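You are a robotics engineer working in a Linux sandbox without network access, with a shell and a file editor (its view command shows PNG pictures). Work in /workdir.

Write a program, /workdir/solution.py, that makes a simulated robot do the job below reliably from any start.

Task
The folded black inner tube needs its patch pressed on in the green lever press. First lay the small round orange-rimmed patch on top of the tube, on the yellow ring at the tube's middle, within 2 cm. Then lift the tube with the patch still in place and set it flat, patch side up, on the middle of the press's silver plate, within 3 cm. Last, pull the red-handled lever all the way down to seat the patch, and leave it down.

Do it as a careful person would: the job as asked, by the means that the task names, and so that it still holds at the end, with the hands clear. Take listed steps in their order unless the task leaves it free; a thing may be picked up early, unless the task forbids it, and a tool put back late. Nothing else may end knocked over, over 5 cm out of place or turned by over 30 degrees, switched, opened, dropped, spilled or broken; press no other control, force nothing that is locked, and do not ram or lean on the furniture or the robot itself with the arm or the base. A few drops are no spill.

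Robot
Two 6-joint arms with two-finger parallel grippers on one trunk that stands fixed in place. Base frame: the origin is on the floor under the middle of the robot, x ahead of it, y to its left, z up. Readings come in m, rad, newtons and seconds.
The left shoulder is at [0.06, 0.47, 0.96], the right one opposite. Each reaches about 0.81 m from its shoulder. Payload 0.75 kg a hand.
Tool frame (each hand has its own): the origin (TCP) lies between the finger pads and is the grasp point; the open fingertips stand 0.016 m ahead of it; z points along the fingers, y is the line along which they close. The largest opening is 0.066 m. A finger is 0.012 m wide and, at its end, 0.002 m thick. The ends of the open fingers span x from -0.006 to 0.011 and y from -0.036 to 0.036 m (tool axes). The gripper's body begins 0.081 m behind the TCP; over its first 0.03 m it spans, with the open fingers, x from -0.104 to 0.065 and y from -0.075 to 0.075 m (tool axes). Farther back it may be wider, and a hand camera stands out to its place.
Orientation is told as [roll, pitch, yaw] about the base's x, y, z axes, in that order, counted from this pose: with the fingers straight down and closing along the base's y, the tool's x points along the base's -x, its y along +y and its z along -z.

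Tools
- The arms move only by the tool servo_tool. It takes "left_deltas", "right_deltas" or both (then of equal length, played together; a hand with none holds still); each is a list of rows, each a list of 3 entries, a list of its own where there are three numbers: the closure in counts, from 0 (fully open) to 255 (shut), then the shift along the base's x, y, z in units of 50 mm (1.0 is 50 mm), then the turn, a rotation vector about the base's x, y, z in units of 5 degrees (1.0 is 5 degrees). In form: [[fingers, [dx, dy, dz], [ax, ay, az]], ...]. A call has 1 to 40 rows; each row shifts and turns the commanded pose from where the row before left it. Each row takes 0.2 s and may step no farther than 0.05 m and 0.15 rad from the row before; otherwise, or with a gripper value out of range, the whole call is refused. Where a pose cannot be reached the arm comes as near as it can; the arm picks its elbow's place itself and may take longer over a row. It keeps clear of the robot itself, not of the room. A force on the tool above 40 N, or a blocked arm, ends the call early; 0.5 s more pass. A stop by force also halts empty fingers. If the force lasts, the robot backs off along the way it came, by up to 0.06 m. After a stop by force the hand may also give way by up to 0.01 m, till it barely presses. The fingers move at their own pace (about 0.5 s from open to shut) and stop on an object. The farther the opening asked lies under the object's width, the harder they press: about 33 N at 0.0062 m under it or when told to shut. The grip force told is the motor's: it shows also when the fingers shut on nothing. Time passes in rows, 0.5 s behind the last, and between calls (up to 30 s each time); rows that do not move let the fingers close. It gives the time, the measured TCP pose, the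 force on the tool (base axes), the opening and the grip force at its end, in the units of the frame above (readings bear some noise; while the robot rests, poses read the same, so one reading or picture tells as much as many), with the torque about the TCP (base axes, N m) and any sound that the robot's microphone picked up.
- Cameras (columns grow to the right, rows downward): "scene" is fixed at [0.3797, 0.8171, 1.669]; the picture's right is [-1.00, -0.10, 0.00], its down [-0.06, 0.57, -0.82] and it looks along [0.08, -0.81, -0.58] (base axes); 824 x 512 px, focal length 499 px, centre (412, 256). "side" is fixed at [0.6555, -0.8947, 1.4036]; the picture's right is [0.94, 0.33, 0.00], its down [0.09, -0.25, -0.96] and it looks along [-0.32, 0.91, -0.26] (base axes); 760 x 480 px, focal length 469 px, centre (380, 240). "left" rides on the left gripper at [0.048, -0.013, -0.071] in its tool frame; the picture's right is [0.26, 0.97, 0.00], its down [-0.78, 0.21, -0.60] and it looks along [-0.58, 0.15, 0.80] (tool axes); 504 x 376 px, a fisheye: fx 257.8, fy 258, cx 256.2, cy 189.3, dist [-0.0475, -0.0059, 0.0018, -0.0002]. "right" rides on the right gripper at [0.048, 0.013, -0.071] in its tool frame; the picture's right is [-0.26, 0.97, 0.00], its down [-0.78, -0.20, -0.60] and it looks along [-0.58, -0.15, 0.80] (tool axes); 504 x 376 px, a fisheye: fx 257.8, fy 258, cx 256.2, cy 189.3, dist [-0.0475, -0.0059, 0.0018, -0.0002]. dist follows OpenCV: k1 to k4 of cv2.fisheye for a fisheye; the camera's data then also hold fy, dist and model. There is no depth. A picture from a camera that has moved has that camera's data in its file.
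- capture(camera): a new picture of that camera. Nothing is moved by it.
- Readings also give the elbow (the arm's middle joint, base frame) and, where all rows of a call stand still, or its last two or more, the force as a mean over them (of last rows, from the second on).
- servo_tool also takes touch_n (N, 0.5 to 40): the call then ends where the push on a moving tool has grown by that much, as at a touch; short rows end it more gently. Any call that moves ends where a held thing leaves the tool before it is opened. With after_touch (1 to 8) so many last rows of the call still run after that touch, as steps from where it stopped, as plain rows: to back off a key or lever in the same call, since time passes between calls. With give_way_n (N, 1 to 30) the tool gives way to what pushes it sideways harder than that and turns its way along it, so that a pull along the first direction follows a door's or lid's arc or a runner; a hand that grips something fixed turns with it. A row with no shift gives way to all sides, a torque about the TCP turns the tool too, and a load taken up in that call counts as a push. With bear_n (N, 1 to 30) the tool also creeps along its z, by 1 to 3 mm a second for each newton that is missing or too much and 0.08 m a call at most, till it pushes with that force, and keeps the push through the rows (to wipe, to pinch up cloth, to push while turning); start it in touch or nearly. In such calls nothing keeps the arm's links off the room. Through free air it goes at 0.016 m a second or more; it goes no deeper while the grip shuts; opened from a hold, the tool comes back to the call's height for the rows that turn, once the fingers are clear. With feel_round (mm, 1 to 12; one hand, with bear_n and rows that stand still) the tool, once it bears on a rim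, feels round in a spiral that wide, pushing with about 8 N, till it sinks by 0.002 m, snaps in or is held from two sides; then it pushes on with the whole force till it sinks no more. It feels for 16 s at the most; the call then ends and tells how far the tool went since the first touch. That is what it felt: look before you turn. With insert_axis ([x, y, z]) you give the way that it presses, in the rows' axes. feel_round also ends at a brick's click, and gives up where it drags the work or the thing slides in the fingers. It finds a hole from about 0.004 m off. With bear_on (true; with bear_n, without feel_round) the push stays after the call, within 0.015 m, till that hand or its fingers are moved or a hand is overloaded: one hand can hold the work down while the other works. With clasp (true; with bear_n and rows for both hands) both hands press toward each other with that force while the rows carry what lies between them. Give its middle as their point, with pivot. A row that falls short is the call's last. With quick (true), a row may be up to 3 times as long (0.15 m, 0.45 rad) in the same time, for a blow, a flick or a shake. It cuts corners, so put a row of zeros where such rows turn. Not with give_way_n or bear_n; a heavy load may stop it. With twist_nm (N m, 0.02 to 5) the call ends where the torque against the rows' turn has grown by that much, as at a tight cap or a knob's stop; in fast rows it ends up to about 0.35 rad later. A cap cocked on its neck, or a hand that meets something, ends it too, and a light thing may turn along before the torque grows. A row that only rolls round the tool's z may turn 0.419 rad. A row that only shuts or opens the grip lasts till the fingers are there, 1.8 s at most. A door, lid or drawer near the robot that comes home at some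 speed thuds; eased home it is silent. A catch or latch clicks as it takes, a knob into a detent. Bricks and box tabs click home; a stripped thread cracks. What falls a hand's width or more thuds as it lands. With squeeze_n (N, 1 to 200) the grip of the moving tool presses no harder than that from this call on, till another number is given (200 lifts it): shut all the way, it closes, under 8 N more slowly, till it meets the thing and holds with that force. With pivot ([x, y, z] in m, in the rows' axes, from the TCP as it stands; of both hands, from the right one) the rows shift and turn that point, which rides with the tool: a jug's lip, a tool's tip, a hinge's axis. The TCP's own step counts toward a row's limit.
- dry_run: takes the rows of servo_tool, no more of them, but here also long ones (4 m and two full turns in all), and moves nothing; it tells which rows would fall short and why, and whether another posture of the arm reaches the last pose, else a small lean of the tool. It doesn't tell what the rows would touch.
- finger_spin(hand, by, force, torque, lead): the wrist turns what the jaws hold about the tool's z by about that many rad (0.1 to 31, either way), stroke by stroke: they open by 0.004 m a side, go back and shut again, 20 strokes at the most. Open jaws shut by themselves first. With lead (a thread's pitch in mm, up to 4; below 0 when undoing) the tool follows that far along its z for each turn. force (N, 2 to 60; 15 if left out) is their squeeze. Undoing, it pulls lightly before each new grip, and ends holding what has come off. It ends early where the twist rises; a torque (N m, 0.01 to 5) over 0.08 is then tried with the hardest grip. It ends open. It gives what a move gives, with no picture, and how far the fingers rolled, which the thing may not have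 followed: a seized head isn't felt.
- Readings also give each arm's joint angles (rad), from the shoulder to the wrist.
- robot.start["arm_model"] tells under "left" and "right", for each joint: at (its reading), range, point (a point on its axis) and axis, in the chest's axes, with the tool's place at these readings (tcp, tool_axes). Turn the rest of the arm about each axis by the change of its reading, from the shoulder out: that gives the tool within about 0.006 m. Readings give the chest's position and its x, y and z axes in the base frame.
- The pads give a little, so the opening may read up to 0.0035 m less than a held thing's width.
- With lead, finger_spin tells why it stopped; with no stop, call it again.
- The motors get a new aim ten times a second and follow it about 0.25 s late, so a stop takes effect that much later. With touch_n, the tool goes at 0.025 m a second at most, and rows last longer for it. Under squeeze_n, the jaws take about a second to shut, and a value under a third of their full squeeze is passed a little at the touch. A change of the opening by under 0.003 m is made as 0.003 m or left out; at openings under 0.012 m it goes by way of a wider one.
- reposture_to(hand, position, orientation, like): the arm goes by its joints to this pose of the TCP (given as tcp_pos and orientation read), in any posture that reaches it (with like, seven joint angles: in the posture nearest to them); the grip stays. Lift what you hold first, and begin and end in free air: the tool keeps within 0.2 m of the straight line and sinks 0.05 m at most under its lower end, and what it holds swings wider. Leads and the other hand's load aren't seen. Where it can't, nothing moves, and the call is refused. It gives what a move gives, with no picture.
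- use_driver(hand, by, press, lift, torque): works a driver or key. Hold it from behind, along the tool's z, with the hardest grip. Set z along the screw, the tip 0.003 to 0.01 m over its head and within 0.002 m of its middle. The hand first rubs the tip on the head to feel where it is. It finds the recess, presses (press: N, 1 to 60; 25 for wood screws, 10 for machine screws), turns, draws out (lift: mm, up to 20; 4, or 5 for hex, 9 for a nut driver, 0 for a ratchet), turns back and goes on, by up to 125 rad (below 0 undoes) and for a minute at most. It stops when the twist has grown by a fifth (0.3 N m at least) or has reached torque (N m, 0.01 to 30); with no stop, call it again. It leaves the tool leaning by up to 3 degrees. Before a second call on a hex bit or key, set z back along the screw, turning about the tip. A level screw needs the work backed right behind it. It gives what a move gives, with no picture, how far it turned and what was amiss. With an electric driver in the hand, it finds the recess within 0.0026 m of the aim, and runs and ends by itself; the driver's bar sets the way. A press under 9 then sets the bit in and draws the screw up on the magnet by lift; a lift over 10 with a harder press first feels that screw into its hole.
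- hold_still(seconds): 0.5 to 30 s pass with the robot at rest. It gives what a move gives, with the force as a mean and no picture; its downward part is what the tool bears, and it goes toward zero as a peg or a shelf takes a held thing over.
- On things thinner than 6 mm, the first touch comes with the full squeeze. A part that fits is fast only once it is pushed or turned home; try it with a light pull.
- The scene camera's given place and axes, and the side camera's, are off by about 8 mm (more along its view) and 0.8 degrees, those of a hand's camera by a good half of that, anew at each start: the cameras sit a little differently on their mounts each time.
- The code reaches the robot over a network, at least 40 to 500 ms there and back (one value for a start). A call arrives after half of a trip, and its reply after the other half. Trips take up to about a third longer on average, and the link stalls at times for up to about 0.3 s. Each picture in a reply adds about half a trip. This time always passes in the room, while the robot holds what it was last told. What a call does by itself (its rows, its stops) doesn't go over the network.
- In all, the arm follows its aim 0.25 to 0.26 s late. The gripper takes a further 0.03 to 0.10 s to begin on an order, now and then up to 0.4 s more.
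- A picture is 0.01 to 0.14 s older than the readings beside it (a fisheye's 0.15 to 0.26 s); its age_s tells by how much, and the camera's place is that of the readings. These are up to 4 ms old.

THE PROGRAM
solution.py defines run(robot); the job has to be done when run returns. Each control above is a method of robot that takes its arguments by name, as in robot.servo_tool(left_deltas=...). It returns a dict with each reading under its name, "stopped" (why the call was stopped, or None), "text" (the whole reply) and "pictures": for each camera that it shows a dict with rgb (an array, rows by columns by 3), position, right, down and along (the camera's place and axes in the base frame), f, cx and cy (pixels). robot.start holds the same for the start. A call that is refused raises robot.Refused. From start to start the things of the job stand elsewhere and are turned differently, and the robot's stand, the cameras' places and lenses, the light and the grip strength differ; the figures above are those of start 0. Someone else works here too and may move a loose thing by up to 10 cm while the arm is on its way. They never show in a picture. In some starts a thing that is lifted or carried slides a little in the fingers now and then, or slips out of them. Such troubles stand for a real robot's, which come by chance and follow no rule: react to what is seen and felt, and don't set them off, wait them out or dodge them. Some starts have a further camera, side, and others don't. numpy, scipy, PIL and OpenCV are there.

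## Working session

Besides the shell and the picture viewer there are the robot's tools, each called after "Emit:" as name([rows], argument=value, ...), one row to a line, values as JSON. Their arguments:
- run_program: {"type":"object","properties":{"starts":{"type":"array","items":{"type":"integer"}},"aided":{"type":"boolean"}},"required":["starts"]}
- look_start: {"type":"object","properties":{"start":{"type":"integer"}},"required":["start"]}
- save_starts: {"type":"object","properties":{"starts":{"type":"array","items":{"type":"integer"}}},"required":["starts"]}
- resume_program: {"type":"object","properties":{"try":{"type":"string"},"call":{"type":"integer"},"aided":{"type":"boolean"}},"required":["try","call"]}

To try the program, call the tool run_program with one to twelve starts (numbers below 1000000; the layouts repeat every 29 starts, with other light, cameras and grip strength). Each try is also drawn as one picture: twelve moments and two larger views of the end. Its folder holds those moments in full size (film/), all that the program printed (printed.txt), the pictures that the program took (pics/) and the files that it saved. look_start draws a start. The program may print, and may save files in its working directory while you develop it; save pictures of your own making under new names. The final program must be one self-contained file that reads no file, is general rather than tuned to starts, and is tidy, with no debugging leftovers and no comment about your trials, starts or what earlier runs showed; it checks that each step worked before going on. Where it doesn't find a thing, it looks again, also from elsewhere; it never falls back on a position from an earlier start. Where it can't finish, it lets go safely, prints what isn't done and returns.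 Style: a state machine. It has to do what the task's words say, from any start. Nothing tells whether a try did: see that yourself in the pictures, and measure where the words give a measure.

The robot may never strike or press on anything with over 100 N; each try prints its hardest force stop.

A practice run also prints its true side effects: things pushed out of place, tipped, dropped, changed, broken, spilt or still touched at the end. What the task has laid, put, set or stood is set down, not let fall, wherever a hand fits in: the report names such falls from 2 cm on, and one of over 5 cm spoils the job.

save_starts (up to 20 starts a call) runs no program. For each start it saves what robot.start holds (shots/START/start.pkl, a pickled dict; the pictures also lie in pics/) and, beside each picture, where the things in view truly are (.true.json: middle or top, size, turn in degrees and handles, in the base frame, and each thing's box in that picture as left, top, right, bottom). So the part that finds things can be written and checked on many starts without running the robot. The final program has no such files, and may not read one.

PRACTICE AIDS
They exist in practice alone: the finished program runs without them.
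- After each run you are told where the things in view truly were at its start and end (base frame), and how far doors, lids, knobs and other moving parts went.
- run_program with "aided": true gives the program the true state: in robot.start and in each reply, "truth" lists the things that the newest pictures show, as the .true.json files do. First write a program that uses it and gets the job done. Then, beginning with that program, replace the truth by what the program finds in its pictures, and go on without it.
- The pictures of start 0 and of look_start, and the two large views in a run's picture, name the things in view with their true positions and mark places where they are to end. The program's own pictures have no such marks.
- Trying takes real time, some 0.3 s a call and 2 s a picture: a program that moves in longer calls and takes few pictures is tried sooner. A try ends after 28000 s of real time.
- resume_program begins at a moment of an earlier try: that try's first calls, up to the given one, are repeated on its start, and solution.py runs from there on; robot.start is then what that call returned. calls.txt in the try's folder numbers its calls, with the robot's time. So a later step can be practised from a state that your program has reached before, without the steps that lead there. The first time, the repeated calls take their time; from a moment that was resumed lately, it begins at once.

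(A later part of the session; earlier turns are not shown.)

View /workdir/view/z.png

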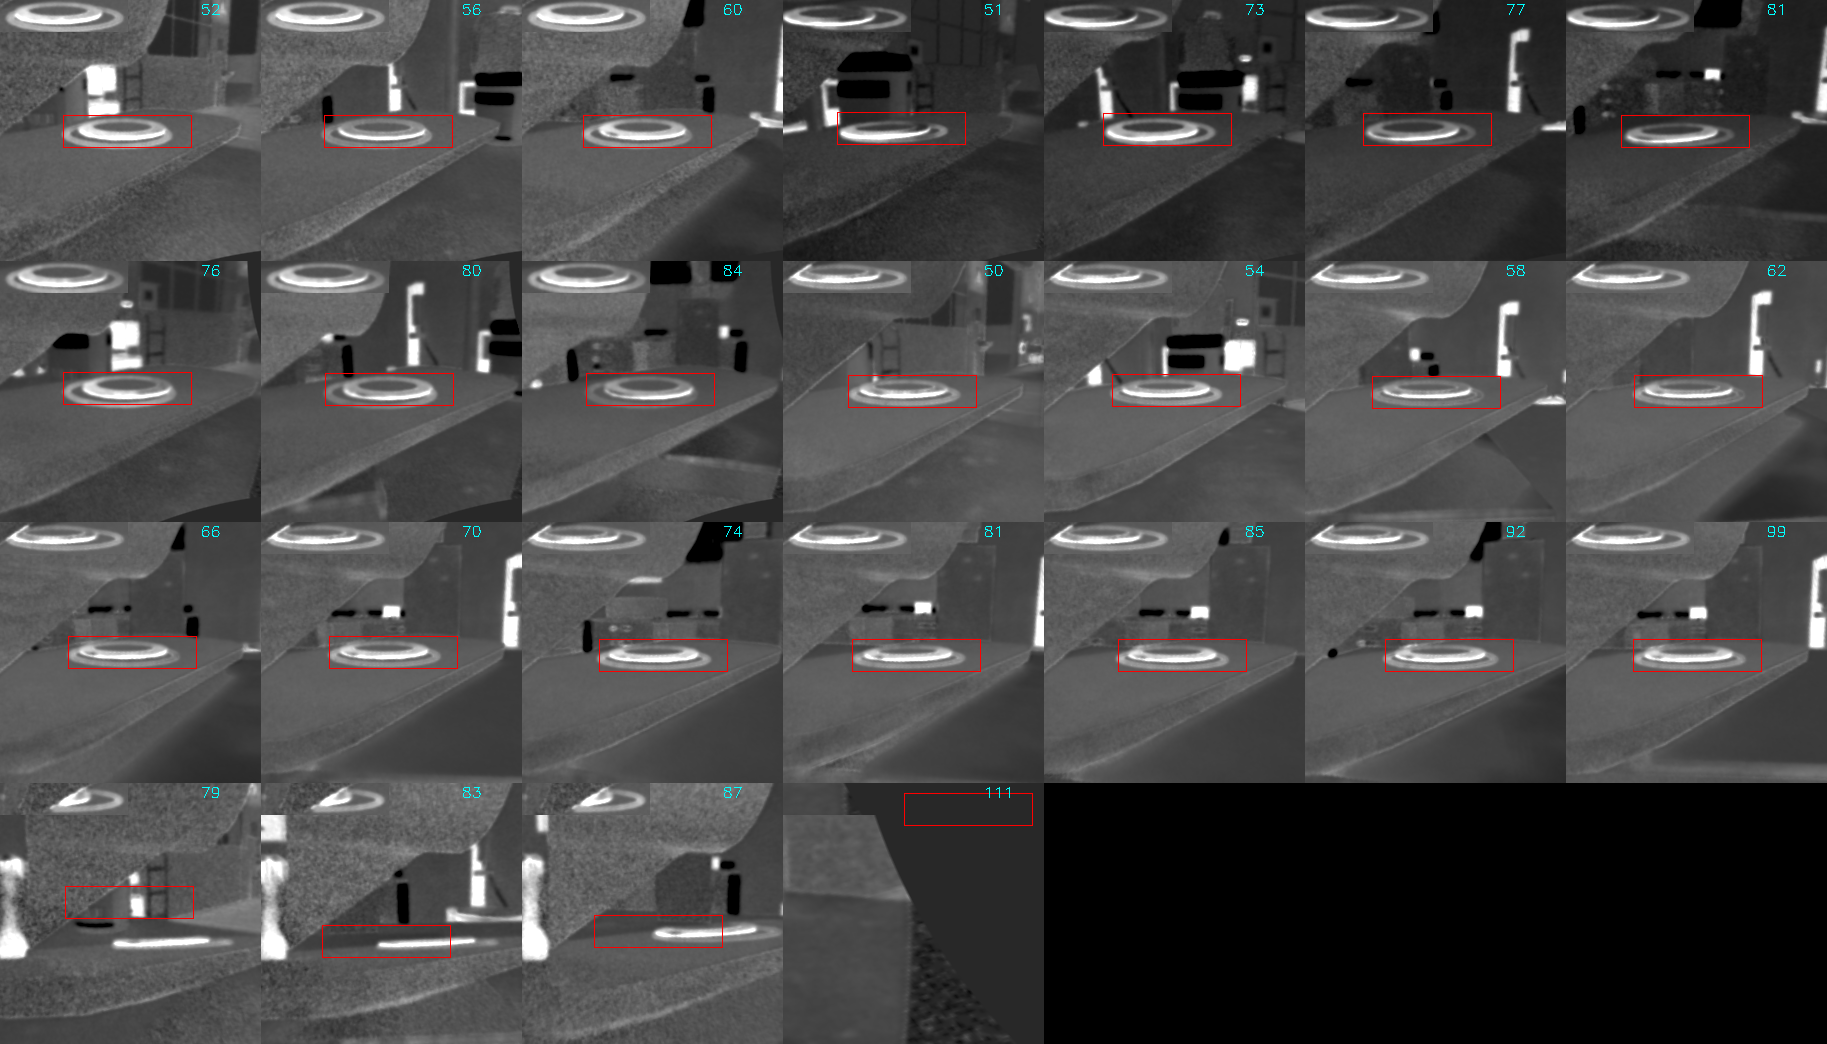

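```bash
cd /workdir && ls && wc -l src/*.py && cat src/10_head.py src/20_view.py
```

```text
_all.py
a1.py
a2.py
a3.py
calib.py
d1.py
d2.py
d3.py
d4.py
d5.py
d6.py
d7.py
dbg.py
dv.py
e1.py
e2.py
e3.py
e4.py
e5.py
e6.py
explib.py
g1.py
h1.py
j1.py
lib.py
lk.py
lk2.py
marker_dev.py
mk.sh
mont.py
nv.py
pics
replay.py
runs
shape.pkl
sheet.py
shots
solution.py
src
src_v1
start0
summ.py
t_c2.py
t_close.py
t_gw.py
t_held.py
t_kf.py
t_plan.py
t_plate.py
t_scene.py
t_shape.py
t_shape2.py
t_shape3.py
t_tub.py
trace.py
view
xlog.py
  127 src/10_head.py
  274 src/20_view.py
  198 src/30_things.py
  172 src/40_arm.py
   64 src/45_clear.py
  124 src/50_world.py
  171 src/60_plan.py
  379 src/70_job.py
 1509 total
"""Lay a patch on an inner tube, set the tube in the lever press and pull the lever down.

The fixed cameras tell roughly where things are. Every grasp and every placing is then steered by the
hand's own camera, which is first calibrated against the fingertips that it sees.
"""
from collections import Counter
from dataclasses import dataclass, replace
from functools import cached_property
from itertools import product
from typing import Callable

import cv2
import numpy as np
from scipy.spatial.distance import cdist
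from scipy.spatial.transform import Rotation

# ---------------------------------------------------------------- sizes of the things (m, rad)

BENCH_Z = 0.88
BENCH_X, BENCH_Y = (-0.14, 0.26), (-0.42, 0.18)      # in the press's frame: origin on the plate's middle
PLATE_HALF, PLATE_RISE = 0.09, 0.02
HINGE = np.array([0.21, 0.0, 0.12])
HANDLE_UP = np.array([0.01, 0.0, 0.39])
HANDLE_RADIUS, HANDLE_HALF = 0.014, 0.05
LEVER_TRAVEL = np.radians(40)

PATCH_RADIUS, PATCH_RIM_TOP = 0.0217, 0.0015
PATCH_CORE, PATCH_TOP = 0.0156, 0.002

TUBE_HALF, TUBE_CORNER, TUBE_THICK = np.array([0.0997, 0.042]), 0.027, 0.008
RING_RADIUS, RING_TOP = 0.0268, 0.0004
VALVE = np.array([0.0803, 0.0, 0.0])                 # in the tube's frame: origin on the ring's middle
VALVE_RADIUS, VALVE_HEIGHT = 0.0035, 0.0263

TUB_RADIUS, TUB_HEIGHT = 0.036, 0.09

TIP = np.array([0.0097, 0.0, 0.016])                 # tool frame: between the fingertips' lower corners
FULL_OPENING = 0.066

UP = np.array([0.0, 0.0, 1.0])


# ---------------------------------------------------------------- geometry

def unit(v):
    return v / np.maximum(np.linalg.norm(v, axis=-1, keepdims=True), 1e-12)


def turn(rotvec):
    return Rotation.from_rotvec(rotvec).as_matrix()


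def rotvec(rot):
    return Rotation.from_matrix(rot).as_rotvec()


def heading(angle):
    return np.array([np.cos(angle), np.sin(angle), 0.0])


def bearing(v):
    return np.arctan2(v[1], v[0])


def wrap(angle):
    return (angle + np.pi) % (2 * np.pi) - np.pi


def flat(v):
    """Length of a vector's level part."""
    return float(np.hypot(v[0], v[1]))


@dataclass
class Pose:
    pos: np.ndarray
    rot: np.ndarray

    @staticmethod
    def level(pos, yaw=0.0):
        return Pose(np.array(pos, float), turn(yaw * UP))

    @property
    def yaw(self):
        return bearing(self.rot[:, 0])

    @property
    def normal(self):
        return self.rot[:, 2]

    @property
    def tilt(self):
        return float(np.arccos(np.clip(self.rot[2, 2], -1, 1)))

    def at(self, local):
        return self.pos + np.asarray(local, float) @ self.rot.T

    def local(self, points):
        return (np.asarray(points, float) - self.pos) @ self.rot

    def moved(self, step):
        """Shifted by step[:3] and turned about its own origin by step[3:], both in the base's axes."""
        return Pose(self.pos + step[:3], turn(step[3:]) @ self.rot)

    def plus(self, shift):
        return Pose(self.pos + shift, self.rot)

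    def step_to(self, other):
        return np.r_[other.pos - self.pos, rotvec(other.rot @ self.rot.T)]

    def toward(self, other, share):
        return self.moved(share * self.step_to(other))

    def swung(self, pivot, spin):
        """Turned by a rotation matrix about a point."""
        return Pose(pivot + spin @ (self.pos - pivot), spin @ self.rot)

    def shifted(self, local, yaw=0.0):
        return Pose(self.at(local), self.rot @ turn(yaw * UP))

    def __matmul__(self, other):
        return Pose(self.at(other.pos), self.rot @ other.rot)

    def inverse(self):
        return Pose(-self.pos @ self.rot, self.rot.T)


# ---------------------------------------------------------------- pictures and pose fitting

EDGE_BIAS = 4.0      # px that a fit counts for each point's error, since the points of an edge err together


class View:
    """A picture with its camera. `mount` corrects the camera's place; `blind` marks useless pixels."""

    def __init__(self, picture, mount=None):
        self.picture = picture
        self.rgb = np.asarray(picture["rgb"], np.float32)
        axes = np.array([picture["right"], picture["down"], picture["along"]], float).T
        self.camera = Pose(np.array(picture["position"], float), Rotation.from_matrix(axes).as_matrix())
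        if mount is not None:
            self.camera = self.camera @ mount
        self.fisheye = picture.get("model") == "fisheye"
        self.blind = np.zeros(self.rgb.shape[:2], np.float32)
        if self.fisheye:
            rows, cols = np.indices(self.blind.shape)
            self.blind[np.hypot(cols - picture["cx"], rows - picture["cy"]) > picture["f"]] = 1

    def project(self, points):
        p, q = self.picture, self.camera.local(points)
        if self.fisheye:
            r = np.maximum(np.hypot(q[..., 0], q[..., 1]), 1e-9)
            angle = np.minimum(np.arctan2(r, q[..., 2]), 1.7)
            k = p["dist"]
            scale = angle * np.polyval([k[3], k[2], k[1], k[0], 1.0], angle ** 2) / r
        else:
            scale = 1 / np.maximum(q[..., 2], 1e-3)
        return np.stack([p["cx"] + p["f"] * scale * q[..., 0], p["cy"] + p.get("fy", p["f"]) * scale * q[..., 1]], -1)

    def pixels_per_metre(self, point):
        return self.picture["f"] / np.linalg.norm(point - self.camera.pos)

    def onto(self, point, height):
        """Where the line of sight to a point meets a level plane."""
        sight = point - self.camera.pos
        return self.camera.pos + sight * (height - self.camera.pos[2]) / sight[2]

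    def facing(self, point):
        """The plane through a point that faces the camera; its x is level."""
        sight = unit(point - self.camera.pos)
        across = unit(np.cross(sight, UP))
        return Pose(point, np.c_[across, np.cross(sight, across), sight])

    def hide(self, points, margin=4):
        """Mark what lies behind the hull of these points."""
        hull = cv2.convexHull(np.clip(self.project(points), -2000, 2000).astype(np.int32))
        cv2.fillConvexPoly(self.blind, hull, 1.0)
        cv2.polylines(self.blind, [hull], True, 1.0, 2 * margin)

    @staticmethod
    def sample(image, uv, outside=0.0):
        grid = np.clip(uv, -3000, 3000).astype(np.float32).reshape(len(uv), -1, 2)
        values = cv2.remap(image, grid[..., 0], grid[..., 1], cv2.INTER_LINEAR, borderValue=outside)
        return values.reshape(uv.shape[:-1])

    def sees(self, uv):
        return self.sample(self.blind, uv, 1.0) < 0.1

    @cached_property
    def shades(self):
        """Pictures in which one colour each stands out, scaled so that a clear edge is worth about 1."""
        r, g, b = cv2.GaussianBlur(self.rgb, (0, 0), 0.6).transpose(2, 0, 1)
        total = r + g + b + 45
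        light, green = np.sqrt(total / 3) / 3, 25 * (2 * g - r - b) / total
        return {
            "light": light,
            "green": green,
            "ground": light + 0.2 * green,
            "orange": (r - g) / 55,
            "yellow": (g - b - np.abs(r - g)) / 45,
            "brass": 5 * (r - b) / total,
            "red": 4 * (r - np.maximum(g, b)) / total,
            "blue": 8 * (b - np.maximum(r, g)) / total,
        }

    def plan(self, shade, plane, reach, cell):
        """One shade as seen from above a plane: the cells' places in that plane, values and validity."""
        steps = np.arange(-reach, reach + cell / 2, cell)
        x, y = np.meshgrid(steps, steps, indexing="ij")
        places = np.stack([x, y, np.zeros_like(x)], -1)
        uv = self.project(plane.at(places))
        return places, self.sample(self.shades[shade], uv), self.sees(uv).astype(np.float32)


@dataclass
class Edge:
    """Points of an outline in a thing's frame. `kind` tells how the shade behaves across it:
    "high" or "low" inside, "any" for a step either way, or "line" for a thin bright line."""
    name: str
    points: np.ndarray
    along: np.ndarray
    outward: np.ndarray
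    shade: str
    kind: str
    weight: float = 1.0


def circle(name, radius, z, shade, kind, count=48, weight=1.0):
    angles = np.linspace(0, 2 * np.pi, count, endpoint=False)
    outward = np.stack([np.cos(angles), np.sin(angles), np.zeros(count)], -1)
    return Edge(name, radius * outward + z * UP, np.cross(UP, outward), outward, shade, kind, weight)


def segment(name, a, b, outward, shade, kind, count, weight=1.0):
    a, b = np.asarray(a, float), np.asarray(b, float)
    points = a + ((np.arange(count) + 0.5) / count)[:, None] * (b - a)
    return Edge(name, points, np.tile(unit(b - a), (count, 1)), np.tile(outward, (count, 1)), shade, kind, weight)


def polygon(name, corners, shade, kind, spacing, weight=1.0):
    """The sides of a level polygon whose corners run anticlockwise."""
    corners = np.c_[corners, np.zeros(len(corners))]
    sides = [segment(name, a, b, np.cross(unit(b - a), UP), shade, kind, max(1, round(flat(b - a) / spacing)))
             for a, b in zip(corners, np.roll(corners, -1, 0))]
    return Edge(name, *(np.vstack([getattr(s, part) for s in sides]) for part in ("points", "along", "outward")),
                shade, kind, weight)


def with_wall(edge, eye, depth):
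    """The silhouette of a slab: its lower edge wherever the side wall faces the eye."""
    facing = np.sum((eye - edge.points) * edge.outward, -1) > 0
    return replace(edge, points=edge.points - depth * facing[:, None] * UP)


def cylinder(name, foot, height, radius, eye, shade, count):
    """The silhouette of a cylinder that stands on `foot` along z."""
    toward = unit((eye - foot) * [1, 1, 0])
    side = np.cross(UP, toward)
    edges = [segment(name, foot + s * radius * side + 0.1 * height * UP, foot + s * radius * side + 0.9 * height * UP,
                     s * side, shade, "high", count) for s in (-1, 1)]
    angles = np.linspace(-0.6, 0.6, count // 2)[:, None]
    for z, way in ((0.0, -UP), (height, UP)):
        face_shows = (eye - foot - z * UP) @ way > 0
        radial = (np.cos(angles) * toward + np.sin(angles) * side) * (-1 if face_shows else 1)
        edges.append(Edge(name, foot + z * UP + radius * radial, np.cross(UP, radial), np.tile(way, (len(radial), 1)),
                          shade, "high"))
    return edges


def trace(view, pose, edge, reach):
    """Seek an edge across its expected place: pixels, normals, offsets, and which were visible and found."""
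    uv = view.project(pose.at(edge.points))
    along = unit(view.project(pose.at(edge.points + 1e-4 * edge.along)) - uv)
    normal = np.stack([-along[:, 1], along[:, 0]], -1)
    normal *= np.sign(np.sum(normal * (view.project(pose.at(edge.points + 1e-4 * edge.outward)) - uv), -1))[:, None]
    gap = 4
    if edge.kind == "line":
        gap = int(np.clip(0.006 * view.pixels_per_metre(pose.pos), 4, 14))
    steps = 0.5 * np.arange(-int(2 * reach) - gap, int(2 * reach) + gap + 1)
    probe = uv[:, None] + steps[:, None] * normal[:, None]
    profile = np.mean([view.sample(view.shades[edge.shade], probe + s * along[:, None]) for s in (-1, 0, 1)], 0)
    profile = cv2.GaussianBlur(profile, (0, 0), gap / 4, sigmaY=0.01)
    before, here, after = profile[:, :-2 * gap], profile[:, gap:-gap], profile[:, 2 * gap:]
    response = {"high": before - after, "low": after - before, "any": np.abs(after - before),
                "line": here - (before + after) / 2}[edge.kind]
    clear = view.sees(probe)
    clear = clear[:, :-2 * gap] & clear[:, 2 * gap:]
    steps = steps[gap:-gap]
    liking = response * clear * (1 - 0.4 * (steps / reach) ** 2)
    rows, best = np.arange(len(uv)), np.clip(liking.argmax(1), 1, len(steps) - 2)
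    left, peak, right = (response[rows, best + i] for i in (-1, 0, 1))
    offset = steps[best] + 0.5 * np.clip(0.5 * (right - left) / np.maximum(2 * peak - left - right, 1e-6), -1, 1)
    visible = clear[:, len(steps) // 2]
    return uv, normal, offset, visible, visible & clear[rows, best] & (peak > 0.18)


@dataclass
class Fit:
    pose: Pose
    doubt: np.ndarray       # covariance of a step from that pose
    shown: dict = None      # share of each named outline that is in view
    found: dict = None      # share of each named outline that lies on an edge in the picture

    def share(self, name):
        """How much of the part in view agrees with the picture."""
        return self.found[name] / max(self.shown[name], 0.15)


def fit_pose(view, start, model, slack, reaches, likely=None):
    """Move a model's outlines from `start` onto the picture's edges.
    `slack` is how far each of the six values may be off the `likely` pose, which is the start if left out."""
    pose, likely = start, likely or start
    prior = np.diag(1 / np.square(slack))
    for reach in reaches:
        edges = model(pose.local(view.camera.pos))
        traces = [trace(view, pose, edge, reach) for edge in edges]
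        uv, normal, offset, _, found = (np.concatenate(part) for part in zip(*traces))
        points = np.vstack([edge.points for edge in edges])
        weights = found * np.concatenate([np.full(len(edge.points), edge.weight) for edge in edges])
        target = np.sum(uv * normal, -1) + offset

        def miss(trial):
            return target - np.sum(view.project(trial.at(points)) * normal, -1)

        for scale in (reach, reach / 2, reach / 4, reach / 4):
            error = miss(pose)
            slope = np.stack([(error - miss(pose.moved(1e-5 * axis))) / 1e-5 for axis in np.eye(6)], -1)
            trust = weights / (1 + (error / scale) ** 2) ** 2 / max(1.0, reach / 3) ** 2
            doubt = np.linalg.inv(slope.T @ (trust[:, None] * slope) + prior)
            pose = pose.moved(doubt @ (slope.T @ (trust * error) + prior @ pose.step_to(likely)))
    close = max(1.6, 0.001 * view.pixels_per_metre(pose.pos))
    shown, agreed = {}, {}
    for edge in model(pose.local(view.camera.pos)):
        _, _, offset, visible, found = trace(view, pose, edge, 2 * close + 1)
        shown.setdefault(edge.name, []).extend(visible)
        agreed.setdefault(edge.name, []).extend(found & (np.abs(offset) < close))
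    shown, agreed = ({name: np.mean(flags) for name, flags in part.items()} for part in (shown, agreed))
    return Fit(pose, EDGE_BIAS ** 2 * doubt, shown, agreed)


def island_pose(view, guess, shade, outline, spread):
    """By a random search round `guess`, the pose with least of a shade inside an outline and most around it."""
    depths = np.array([0.004, 0.012, 0.025])[:, None, None]
    points = np.vstack([*(outline.points - depths * outline.outward), *(outline.points + depths * outline.outward)])

    def score(steps):
        uv = view.project(guess.pos + steps[:, None, :3] + points @ (turn(steps[:, 3:]) @ guess.rot).transpose(0, 2, 1))
        (inner, outer), clear = np.hsplit(view.sample(view.shades[shade], uv), 2), np.hsplit(view.sees(uv), 2)
        contrast = np.mean(np.clip(outer - inner, -0.8, 0.8) * clear[0] * clear[1], 1)
        return contrast - 0.002 * np.sum((steps / spread) ** 2, 1)

    random = np.random.default_rng(0)
    steps = random.normal(size=(2000, 6)) * spread
    for _ in range(8):
        best = steps[np.argsort(-score(steps))[:24]]
        a, b, c = best[random.integers(len(best), size=(3, 300))]
        steps = np.vstack([best, a + 0.5 * (b - c) + 0.04 * random.normal(size=a.shape) * spread])
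    return guess.moved(best[0])


def band_mean(values, valid, cell, inner, outer):
    """Round each cell of a plan, the mean over a ring-shaped band, and the share of it that is valid."""
    n = int(np.ceil(outer / cell))
    distance = cell * np.hypot(*np.meshgrid(np.arange(-n, n + 1), np.arange(-n, n + 1)))
    kernel = ((distance >= inner) & (distance <= outer)).astype(np.float32)
    kernel /= kernel.sum()
    share = cv2.filter2D(valid, -1, kernel, borderType=cv2.BORDER_CONSTANT)
    return cv2.filter2D(values * valid, -1, kernel, borderType=cv2.BORDER_CONSTANT) / np.maximum(share, 0.35), share


def peaks(places, score, reach, window, least):
    """The places of a plan's local maxima within `reach`, best first."""
    tops = (score >= cv2.dilate(score, np.ones((window, window)))) & (score > least)
    tops &= np.abs(places).max(-1) <= reach
    return places[tops][np.argsort(-score[tops])]


def ring_places(view, shade, plane, reach, inner, outer, count):
    """The places in a plane that look most like a ring of this shade and about this size."""
    cell = 0.002
    places, values, valid = view.plan(shade, plane, reach + 1.6 * outer, cell)
    values = np.clip(values, -0.3, 1.0)
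    score = np.zeros_like(values)
    for k in (0.8, 1.0, 1.25):
        ring, share = band_mean(values, valid, cell, k * inner, k * outer)
        core, _ = band_mean(values, valid, cell, 0, 0.75 * k * inner)
        around, _ = band_mean(values, valid, cell, 1.2 * k * outer, 1.5 * k * outer)
        score = np.maximum(score, (ring - np.maximum(core, around)) * (share > 0.3))
    return peaks(places, score, reach, 15, 0.04)[:count]


def blob_places(view, shade, plane, reach, count):
    """The places in a plane behind which a spot of this shade, some centimetres wide, shows."""
    cell = 0.004
    places, values, valid = view.plan(shade, plane, reach + 0.1, cell)
    values = np.clip(values, 0, 1)
    core, share = band_mean(values, valid, cell, 0, 0.03)
    around, _ = band_mean(values, valid, cell, 0.08, 0.1)
    return peaks(places, (core - 2 * around) * (share > 0.5), reach, 25, 0.15)[:count]
```

```bash
cd /workdir && cat src/30_things.py
```

```text
# ---------------------------------------------------------------- finding the things

def patch_model(eye):
    rim = with_wall(circle("rim", PATCH_RADIUS, PATCH_RIM_TOP, "orange", "high"), eye, 0.0006)
    return [rim, circle("core", PATCH_CORE, PATCH_TOP, "light", "low", 32)]


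def tube_corners():
    quarters = [(TUBE_HALF - TUBE_CORNER) * signs + TUBE_CORNER * heading(np.radians(90 * i + angle))[:2]
                for i, signs in enumerate([(1, 1), (-1, 1), (-1, -1), (1, -1)]) for angle in (0, 30, 60, 90)]
    return np.array(quarters)


TUBE_OUTLINE = polygon("outline", tube_corners(), "ground", "low", 0.007, 0.4)


def tube_model(eye):
    return [with_wall(TUBE_OUTLINE, eye, TUBE_THICK), circle("ring", RING_RADIUS, RING_TOP, "yellow", "line"),
            *cylinder("valve", VALVE, VALVE_HEIGHT, VALVE_RADIUS, eye, "brass", 8)]


PLATE_CORNERS = PLATE_HALF * np.array([[1, 1, 0], [-1, 1, 0], [-1, -1, 0], [1, -1, 0]])
PLATE_OUTLINE = polygon("outline", PLATE_CORNERS[:, :2], "light", "any", 0.012)
PLATE_SIDES = [segment(name, a, b, unit(a + b), "green", "low", 20, 0.5)
               for name, a, b in zip(("left", "front", "right", "back"), PLATE_CORNERS, np.roll(PLATE_CORNERS, -1, 0))]


def plate_model(eye):
    """The plate's top is the one thing on the press that is not green."""
    return [PLATE_OUTLINE, *PLATE_SIDES]


def lever_turn(angle):
    return turn([0.0, -angle, 0.0])


def handle_at(angle):
    """The handle's middle and its direction away from the hinge, in the press's frame."""
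    arm = lever_turn(angle) @ (HANDLE_UP - HINGE)
    return HINGE + arm, unit(arm)


def handle_model(eye):
    """The red handle: origin in its middle, z away from the hinge."""
    return cylinder("handle", -HANDLE_HALF * UP, 2 * HANDLE_HALF, HANDLE_RADIUS, eye, "red", 14)


def finger_model(opening):
    """The outlines of both fingertips, in the tool's frame."""
    edges = []
    for side in (-1, 1):
        y = side * opening / 2
        lower, upper = TIP + [0, y, 0], np.array([-0.0004, y, TIP[2]])
        edges += [segment("tips", lower, upper, UP, "light", "low", 10),
                  segment("backs", lower, [0.0115, y + side * 0.009, 0.002], [1, side, 0], "light", "low", 14, 0.5),
                  segment("fronts", upper, [-0.008, y + side * 0.0025, 0.002], [-1, -side, 0], "light", "low", 14, 0.3)]
    return lambda eye: edges


def finger_hulls(opening):
    """Corners that enclose each finger, in the tool's frame."""
    corners = np.array([[0.0097, 0, 0.016], [-0.0004, 0, 0.016], [0.0115, 0.009, 0.002], [-0.008, 0, 0.002],
                        [0.016, 0.030, -0.028], [0.018, 0.045, -0.04], [-0.026, 0, -0.03], [-0.04, 0, -0.06],
                        [-0.04, 0.04, -0.06], [0.016, 0.04, -0.06]])
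    return [(corners + [0, opening / 2, 0]) * [1, side, 1] for side in (-1, 1)]


def fingertip_offset(view, tool, opening):
    """Where the fingers are seen, as a pose near `tool`; None if they do not stand out."""
    model = finger_model(opening)
    edges = model(None)
    points, outward = (np.vstack([getattr(edge, part) for edge in edges]) for part in ("points", "outward"))
    steps = np.arange(-0.012, 0.0121, 0.0015)
    shifts = np.stack(np.meshgrid(steps, steps, steps[::2]), -1).reshape(-1, 1, 3)
    inside, outside = (view.sample(view.shades["light"], view.project(tool.at(points + shifts + d * unit(outward))))
                       for d in (-0.0012, 0.0012))
    start = tool.shifted(shifts[np.clip(outside - inside, -1, 0.8).mean(1).argmax(), 0])
    fit = fit_pose(view, start, model, [0.01] * 3 + [0.002] * 3, (6, 4, 3, 3))
    return fit.pose if min(fit.found["tips"], fit.found["backs"]) > 0.75 else None


def slack_for(view):
    """How far a level thing may seem to be off: a fixed camera is true, a hand's camera leans with the arm."""
    if view.fisheye:
        return [0.03, 0.03, 0.02, 0.06, 0.06, 0.3]
    return [0.03, 0.03, 0.0005, 0.005, 0.005, 0.3]


def reaches_for(view, pose, error):
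    first = np.clip(error * view.pixels_per_metre(pose.pos), 3, 24)
    return [max(first * share, 2.5) for share in (1, 0.8, 0.5, 0.3, 0.15, 0.1)]


def find_patch(view, guess, reach):
    """The fit of the patch's underside near `guess`, or None."""
    best, best_score = None, 0.0
    for place in ring_places(view, "orange", guess, reach, PATCH_CORE, PATCH_RADIUS, 3):
        start = guess.shifted(place)
        fit = fit_pose(view, start, patch_model, slack_for(view)[:5] + [1e-4], reaches_for(view, start, 0.006))
        score = fit.found["rim"] + fit.found["core"]
        if (min(fit.share("rim"), fit.share("core")) > 0.6 and score > max(best_score, 0.9)
                and abs(guess.local(fit.pose.pos)[2]) < 0.06):
            best, best_score = fit, score
    return best


def tube_yaw(view, middle):
    """The way from a ring at `middle` to the valve, judged by the dark outline and the brass stem."""
    outline = TUBE_OUTLINE
    yaws = np.linspace(0, np.pi, 36, endpoint=False)
    contrast = []
    for yaw in yaws:
        pose = middle.shifted([0, 0, 0], yaw)
        inner, outer = (view.project(pose.at(outline.points + d * outline.outward)) for d in (-0.012, 0.014))
        step = view.sample(view.shades["light"], outer) - view.sample(view.shades["light"], inner)
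        contrast.append(np.mean(np.clip(step, -0.5, 0.8) * view.sees(inner) * view.sees(outer)))
    return yaws[np.argmax(contrast)]


def find_tube(view, guess, reach):
    """The fit of the tube's top near `guess`, with x toward the valve, or None."""
    starts = [(guess, 0.004), (guess, 0.012)]
    for place in ring_places(view, "yellow", guess, reach, RING_RADIUS - 0.004, RING_RADIUS + 0.004, 3):
        yaw = tube_yaw(view, guess.shifted(place))
        starts += [(guess.shifted(place, yaw + way), 0.012) for way in (0.0, np.pi)]
    best, best_score = None, 0.0
    for start, error in starts:
        fit = fit_pose(view, start, tube_model, slack_for(view), reaches_for(view, start, error))
        score = fit.found["outline"] + fit.found["ring"] + 0.3 * fit.found["valve"]
        score += 0.05 * np.cos(fit.pose.yaw - guess.yaw)
        agrees = np.median([fit.share(name) for name in fit.found]) > 0.45
        clashes = any(fit.found[name] < 0.3 * fit.shown[name] - 0.03 for name in ("outline", "ring"))
        if agrees and not clashes and score > max(best_score, 0.55) and abs(guess.local(fit.pose.pos)[2]) < 0.06:
            best, best_score = fit, score
    return best


def find_plate(view, guess, reach, swing=0.08):
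    """The fit of the plate's top within about `reach` and `swing` of `guess`, or None."""
    spread = np.array([reach, reach, *slack_for(view)[2:5], swing]) / 2
    start = island_pose(view, guess, "green", PLATE_OUTLINE, spread)
    fit = fit_pose(view, start, plate_model, spread, reaches_for(view, start, 0.004), guess)
    left, front, right, back = (fit.found[side.name] for side in PLATE_SIDES)
    shown = sum(fit.shown[side.name] for side in PLATE_SIDES)
    if min(left + right, front + back) > 0.3 and left + front + right + back > 0.6 * shown:
        return fit
    return None


def handle_pose(press, angle):
    middle, direction = handle_at(angle)
    return press @ Pose(middle, np.c_[np.cross([0, 1, 0], direction), [0, 1, 0], direction])


def find_handle(view, guess, reach):
    """The pose of the red handle near `guess`, or None."""
    facing = view.facing(guess.pos)
    for place in blob_places(view, "red", facing, reach, 3):
        start = Pose(facing.at(place), guess.rot)
        fit = fit_pose(view, start, handle_model, [0.02] * 3 + [0.06] * 3, reaches_for(view, start, 0.02))
        if fit.found["handle"] > 0.55:
            return fit.pose
    return None


def shows_handle(view, press, angle, reach):
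    """Whether something red shows where the handle would be with the lever at this angle."""
    return len(blob_places(view, "red", view.facing(handle_pose(press, angle).pos), reach, 1)) > 0


def lever_angle(view, press):
    """How far down the lever is, roughly, by where along its arc the most red shows. None if none does."""
    angles = np.linspace(0, LEVER_TRAVEL, 9)
    steps = np.arange(-0.03, 0.031, 0.005)
    window = np.stack(np.meshgrid(steps, steps, [0.0]), -1).reshape(-1, 3)
    reds = [np.mean(view.sample(view.shades["red"], view.project(view.facing(handle_pose(press, angle).pos).at(window))) > 0.6)
            for angle in angles]
    return angles[np.argmax(reds)] if max(reds) > 0.1 else None


def find_press(view):
    """The press's frame, sought before the robot: a raised red handle with the plate beneath it. None if not seen."""
    area = Pose.level([0.55, 0.1, BENCH_Z + PLATE_RISE])
    beneath_red = blob_places(view, "red", area.plus(HANDLE_UP[2] * UP), 0.45, 5)
    guesses = [(area.shifted(place - [HANDLE_UP[0], 0, 0]), 0.04) for place in beneath_red] + [(area, 0.3)]
    for guess, reach in guesses:
        plate = find_plate(view, guess, reach, 0.6)
        if plate is not None and shows_handle(view, plate.pose, 0.0, 0.05):
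            return plate.pose
    return None


def find_tub(view, guess, reach):
    """The foot of the blue-lidded tub near `guess`, or None."""
    band = guess.plus((TUB_HEIGHT - 0.012) * UP)
    return next((Fit(guess.shifted(place), np.eye(6)) for place in blob_places(view, "blue", band, reach, 1)), None)
```

```bash
cd /workdir && cat src/40_arm.py src/45_clear.py
```

```text
# ---------------------------------------------------------------- the arms

FINGERS_DOWN = np.diag([-1.0, 1.0, -1.0])
SHOULDER_SLACK = 0.033       # rad that the shoulder's command turns, on reversing, before the joint follows

# An arm's offsets from its readings: seven joints, its stand's x and y, and a shift and a turn of the hand.
OFFSET_SPREAD = np.r_[np.full(7, 0.04), 0.02, 0.02, np.full(3, 0.003), np.full(3, 0.01)]
OFFSET_DRIFT = np.r_[np.full(7, 0.01), 0.0, 0.0, np.full(3, 0.008), np.full(3, 0.02)]     # over a metre's travel
SIGHT_FLOOR = np.r_[np.full(3, 0.0005), np.full(3, 0.003)]


class Stopped(Exception):
    """The robot ended a move early."""


def grip_rotation(azimuth, tilt):
    """Fingers that close level, pointing toward `azimuth` and `tilt` away from straight down."""
    return turn(azimuth * UP) @ turn([0.0, -tilt, 0.0]) @ FINGERS_DOWN


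def tool_at(tip, rot):
    return Pose(tip - rot @ TIP, rot)


def between(path, stride, swing):
    """Poses along straight lines through a path, at most `stride` and `swing` apart, without the first."""
    poses = []
    for a, b in zip(path, path[1:]):
        length, angle = np.linalg.norm(a.step_to(b).reshape(2, 3), axis=1)
        count = int(np.ceil(max(length / stride, angle / swing, 1)))
        poses += [a.toward(b, i / count) for i in range(1, count + 1)]
    return poses


class Arm:
    """One arm with its hand camera. `pose` is the tool's pose as read, put right by the arm's offsets, which a
    Kalman filter learns from what the camera sees. All moves are steps from that pose, since the soft joints
    never quite reach their command."""

    def __init__(self, robot, side):
        self.robot, self.side = robot, side
        self.grip, self.slack, self.mount = 0, SHOULDER_SLACK / 2, None
        self.offsets, self.doubt = np.zeros(len(OFFSET_SPREAD)), np.diag(OFFSET_SPREAD ** 2)
        self.model = {key: np.array(robot.start["arm_model"][side][key]) for key in ("at", "point", "axis", "tcp")}
        shoulder, elbow, wrist = self.model["point"][[1, 3, 5]]
        self.stand = shoulder + robot.start["chest position"]
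        self.span = np.linalg.norm(elbow - shoulder) + np.linalg.norm(wrist - elbow)
        self.hand_length = np.linalg.norm(self.model["tcp"] - wrist)
        self.read(robot.start)
        self.home = self.pose
        if side in robot.start["pictures"]:
            self.calibrate(robot.start["pictures"][side])

    def read(self, reply):
        rot = Rotation.from_euler("xyz", reply[self.side + "_orientation"]).as_matrix() @ FINGERS_DOWN
        self.reading = Pose(np.array(reply[self.side + "_tcp_pos"]), rot)
        self.joints = np.array(reply[self.side + "_joint angles"])
        self.opening = reply[self.side + "_gripper_width"]
        self.force = np.array(reply[self.side + "_force"])
        self.stopped = reply["stopped"]
        self.correct()

    def correct(self):
        self.pose = self.reading.moved(self.effects(self.joints) @ self.offsets)
        self.shoulder = self.stand + [*self.offsets[7:9], 0.0]

    def effects(self, joints):
        """How each offset shifts and turns the tool at these joint angles, a column for each."""
        link, axes = Pose.level([0, 0, 0]), []
        for point, axis, angle in zip(self.model["point"], self.model["axis"], joints - self.model["at"]):
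            point, axis = link.at(point), link.rot @ axis
            axes.append((point, axis))
            link = link.swung(point, turn(angle * axis))
        tcp = link.at(self.model["tcp"])
        jacobian = np.array([np.r_[np.cross(axis, tcp - point), axis] for point, axis in axes]).T
        return np.c_[jacobian, np.eye(6)[:, :2], np.kron(np.eye(2), link.rot)]

    def wrist(self, pose):
        return pose.pos - self.hand_length * pose.normal

    def stretch(self, pose):
        """The share of its full span that the arm needs for a tool pose."""
        return np.linalg.norm(self.wrist(pose) - self.shoulder) / self.span

    def shoulder_angle(self, pose):
        """How far the upper arm points above the level."""
        return np.arcsin(unit(self.wrist(pose) - self.shoulder)[2]) + np.arccos(min(self.stretch(pose), 1.0))

    def outward(self, pose):
        return heading(bearing(self.wrist(pose) - self.shoulder))

    def elbow(self, pose):
        angle = self.shoulder_angle(pose)
        return self.shoulder + self.span / 2 * (np.cos(angle) * self.outward(pose) + np.sin(angle) * UP)

    def play(self, poses, **options):
        """Command one tool pose a row and then rest for a row; False if the robot stopped it."""
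        aims, joints = [self.reading], self.joints
        for a, b in zip([self.pose, *poses], poses):
            step, jacobian = a.step_to(b), self.effects(joints)[:, :7]
            joints = joints + jacobian.T @ np.linalg.solve(jacobian @ jacobian.T + 0.001 * np.eye(6), step)
            aims.append(b.moved(-self.effects(joints) @ self.offsets))
            self.doubt += np.diag(OFFSET_DRIFT ** 2) * np.linalg.norm(step * np.repeat([1.0, 0.2], 3))
        steps = [a.step_to(b) for a, b in zip(aims, aims[1:] + aims[-1:])]
        rows = [[self.grip, (step[:3] / 0.05).tolist(), (np.degrees(step[3:]) / 5).tolist()] for step in steps]
        for first in range(0, len(rows), 40):
            self.read(self.robot.servo_tool(**{self.side + "_deltas": rows[first:first + 40]}, **options))
            if self.stopped:
                self.slack = SHOULDER_SLACK / 2
                return False
        return True

    def follow(self, path, speed):
        """Pass through tool poses at `speed` (m/s), taking up the shoulder's slack wherever it reverses."""
        poses, slack, angle = [], self.slack, self.shoulder_angle(self.pose)
        for pose in between([self.pose, *path], 0.2 * speed, min(1.5 * speed, 0.1)):
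            change = self.shoulder_angle(pose) - angle
            if abs(change) > 0.006:
                slack, angle = SHOULDER_SLACK * (change > 0), angle + change
            poses.append(pose.swung(self.shoulder, turn((slack - self.slack) * np.cross(self.outward(pose), UP))))
        if not self.play(poses):
            raise Stopped(self.stopped)
        short = self.shoulder_angle(path[-1]) - self.shoulder_angle(self.pose)
        self.slack = np.clip(slack + short, 0, SHOULDER_SLACK)

    def go(self, *path, speed=0.11, within=None):
        """Follow a path; with `within`, make up what the soft joints leave to the last pose."""
        self.follow(path, speed)
        for _ in range(2):
            if within is not None and np.linalg.norm(path[-1].pos - self.pose.pos) > within:
                self.follow(path[-1:], speed)

    def set_opening(self, opening, **options):
        self.grip = int(round(255 * (1 - opening / FULL_OPENING)))
        self.play([], **options)

    def calibrate(self, picture):
        """Set the camera's true place on the hand from where it sees the fingertips."""
        view = View(picture)
        seen = fingertip_offset(view, self.reading, self.opening)
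        if seen is not None:
            self.mount = view.camera.inverse() @ self.reading @ seen.inverse() @ view.camera

    def look(self):
        picture = self.robot.capture(camera=self.side)["pictures"][self.side]
        if self.mount is None and self.opening > 0.045:
            self.calibrate(picture)
        view = View(picture, self.mount)
        view.camera = self.pose @ self.reading.inverse() @ view.camera
        for hull in finger_hulls(self.opening):
            view.hide(self.pose.at(hull), 4 if self.mount else 20)
        return view

    def align(self, view, fit, true, known, limit=np.inf):
        """Learn from a fit in this hand's view, given the `known` ones among the six values of the thing's `true`
        pose. Puts the view right and returns the thing's pose in it, or None if the misfit is over `limit`."""
        effects = self.effects(self.joints)
        effects[:3] += np.cross(effects[3:].T, fit.pose.pos - self.pose.pos).T
        effects, miss = effects[known], fit.pose.step_to(true)[known]
        noise = (fit.doubt + np.diag(SIGHT_FLOOR ** 2))[np.ix_(known, known)]
        trust = np.linalg.inv(effects @ self.doubt @ effects.T + noise)
        if miss @ trust @ miss > limit:
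            return None
        gain, before = self.doubt @ effects.T @ trust, self.pose
        self.offsets += gain @ miss
        self.doubt -= gain @ effects @ self.doubt
        self.correct()
        correction = self.pose @ before.inverse()
        view.camera = correction @ view.camera
        return correction @ fit.pose


# ---------------------------------------------------------------- clearance: everything as balls (x, y, z, radius)

def balls_along(a, b, radius):
    a, b = np.asarray(a, float), np.asarray(b, float)
    count = int(np.ceil(np.linalg.norm(b - a) / radius)) + 1
    return np.c_[np.linspace(a, b, count), np.full(count, radius)]


def balls_round(middle, radius, thickness, count):
    ring = [middle + (radius - thickness) * heading(angle) for angle in np.linspace(0, 2 * np.pi, count, endpoint=False)]
    return np.c_[ring, np.full(count, thickness)]


def placed(pose, balls):
    return np.c_[pose.at(balls[:, :3]), balls[:, 3]]


def gap(some, others):
    """The least distance between two sets of balls."""
    if len(some) == 0 or len(others) == 0:
        return 1.0
    return float(np.min(cdist(some[:, :3], others[:, :3]) - some[:, 3:] - others[:, 3]))


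def press_balls(press, angle=0.0, handle=True):
    """The press with its lever `angle` down from the top, and the lamp pole on the bench."""
    lowered = np.vstack([balls_along([0, 0, 0], [-0.2, 0, 0], 0.02), balls_along([-0.21, 0, 0], [-0.21, 0, -0.09], 0.013),
                         balls_round(np.array([-0.21, 0, -0.103]), 0.056, 0.011, 20),
                         balls_round(np.array([-0.21, 0, -0.103]), 0.035, 0.012, 8)])
    parts = [placed(Pose(HINGE, lever_turn(angle - LEVER_TRAVEL)), lowered)]
    middle, direction = handle_at(angle)
    if handle:
        parts.append(balls_along(HINGE, middle + (HANDLE_HALF - 0.01) * direction, 0.017))
    parts += [balls_along([0.21, y, 0.0], [0.21, y, 0.08], 0.04) for y in (-0.015, 0.015)]
    parts.append(balls_along([0.24, -0.32, 0.0], [0.24, -0.32, 0.5], 0.02))
    return placed(press, np.vstack(parts))


def tub_balls(tub):
    return placed(tub, np.vstack([balls_round(z * UP, TUB_RADIUS + 0.002, 0.016, 10) for z in (0.012, 0.033, 0.055, 0.077)]))


def plate_balls(press):
    corners = PLATE_CORNERS * (1 - 0.01 / PLATE_HALF) - 0.01 * UP
    return placed(press, np.vstack([balls_along(a, b, 0.01) for a, b in zip(corners, np.roll(corners, -1, 0))]))


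def finger_balls(opening):
    """Both fingers, in the tool's frame."""
    one = np.array([[0.006, 0.002, 0.012, 0.004], [0.004, 0.004, 0.004, 0.007], [0.001, 0.008, -0.008, 0.011],
                    [-0.001, 0.013, -0.022, 0.015], [-0.003, 0.02, -0.04, 0.021], [-0.003, 0.015, -0.062, 0.021]])
    one[:, 1] += opening / 2
    return np.vstack([one, one * [1, -1, 1, 1]])


TUBE_RIM = np.c_[TUBE_OUTLINE.points - 0.005 * (TUBE_OUTLINE.outward + UP), np.full(len(TUBE_OUTLINE.points), 0.005)]
VALVE_BALLS = balls_along(VALVE, VALVE + 0.022 * UP, 0.005)
HAND_BALLS = np.vstack([
    balls_along([0.005, -0.06, -0.092], [0.005, 0.06, -0.092], 0.024),         # the fingers' rail
    balls_along([0.0, 0.0, -0.11], [0.0, 0.0, -0.2], 0.038),                   # motors and wrist
    [[-0.085, 0.0, -0.113, 0.032], [-0.05, 0.0, -0.112, 0.026]],               # the housing on top
    balls_along([0.048, -0.013, -0.08], [0.048, 0.013, -0.08], 0.017)])        # the camera beneath
```

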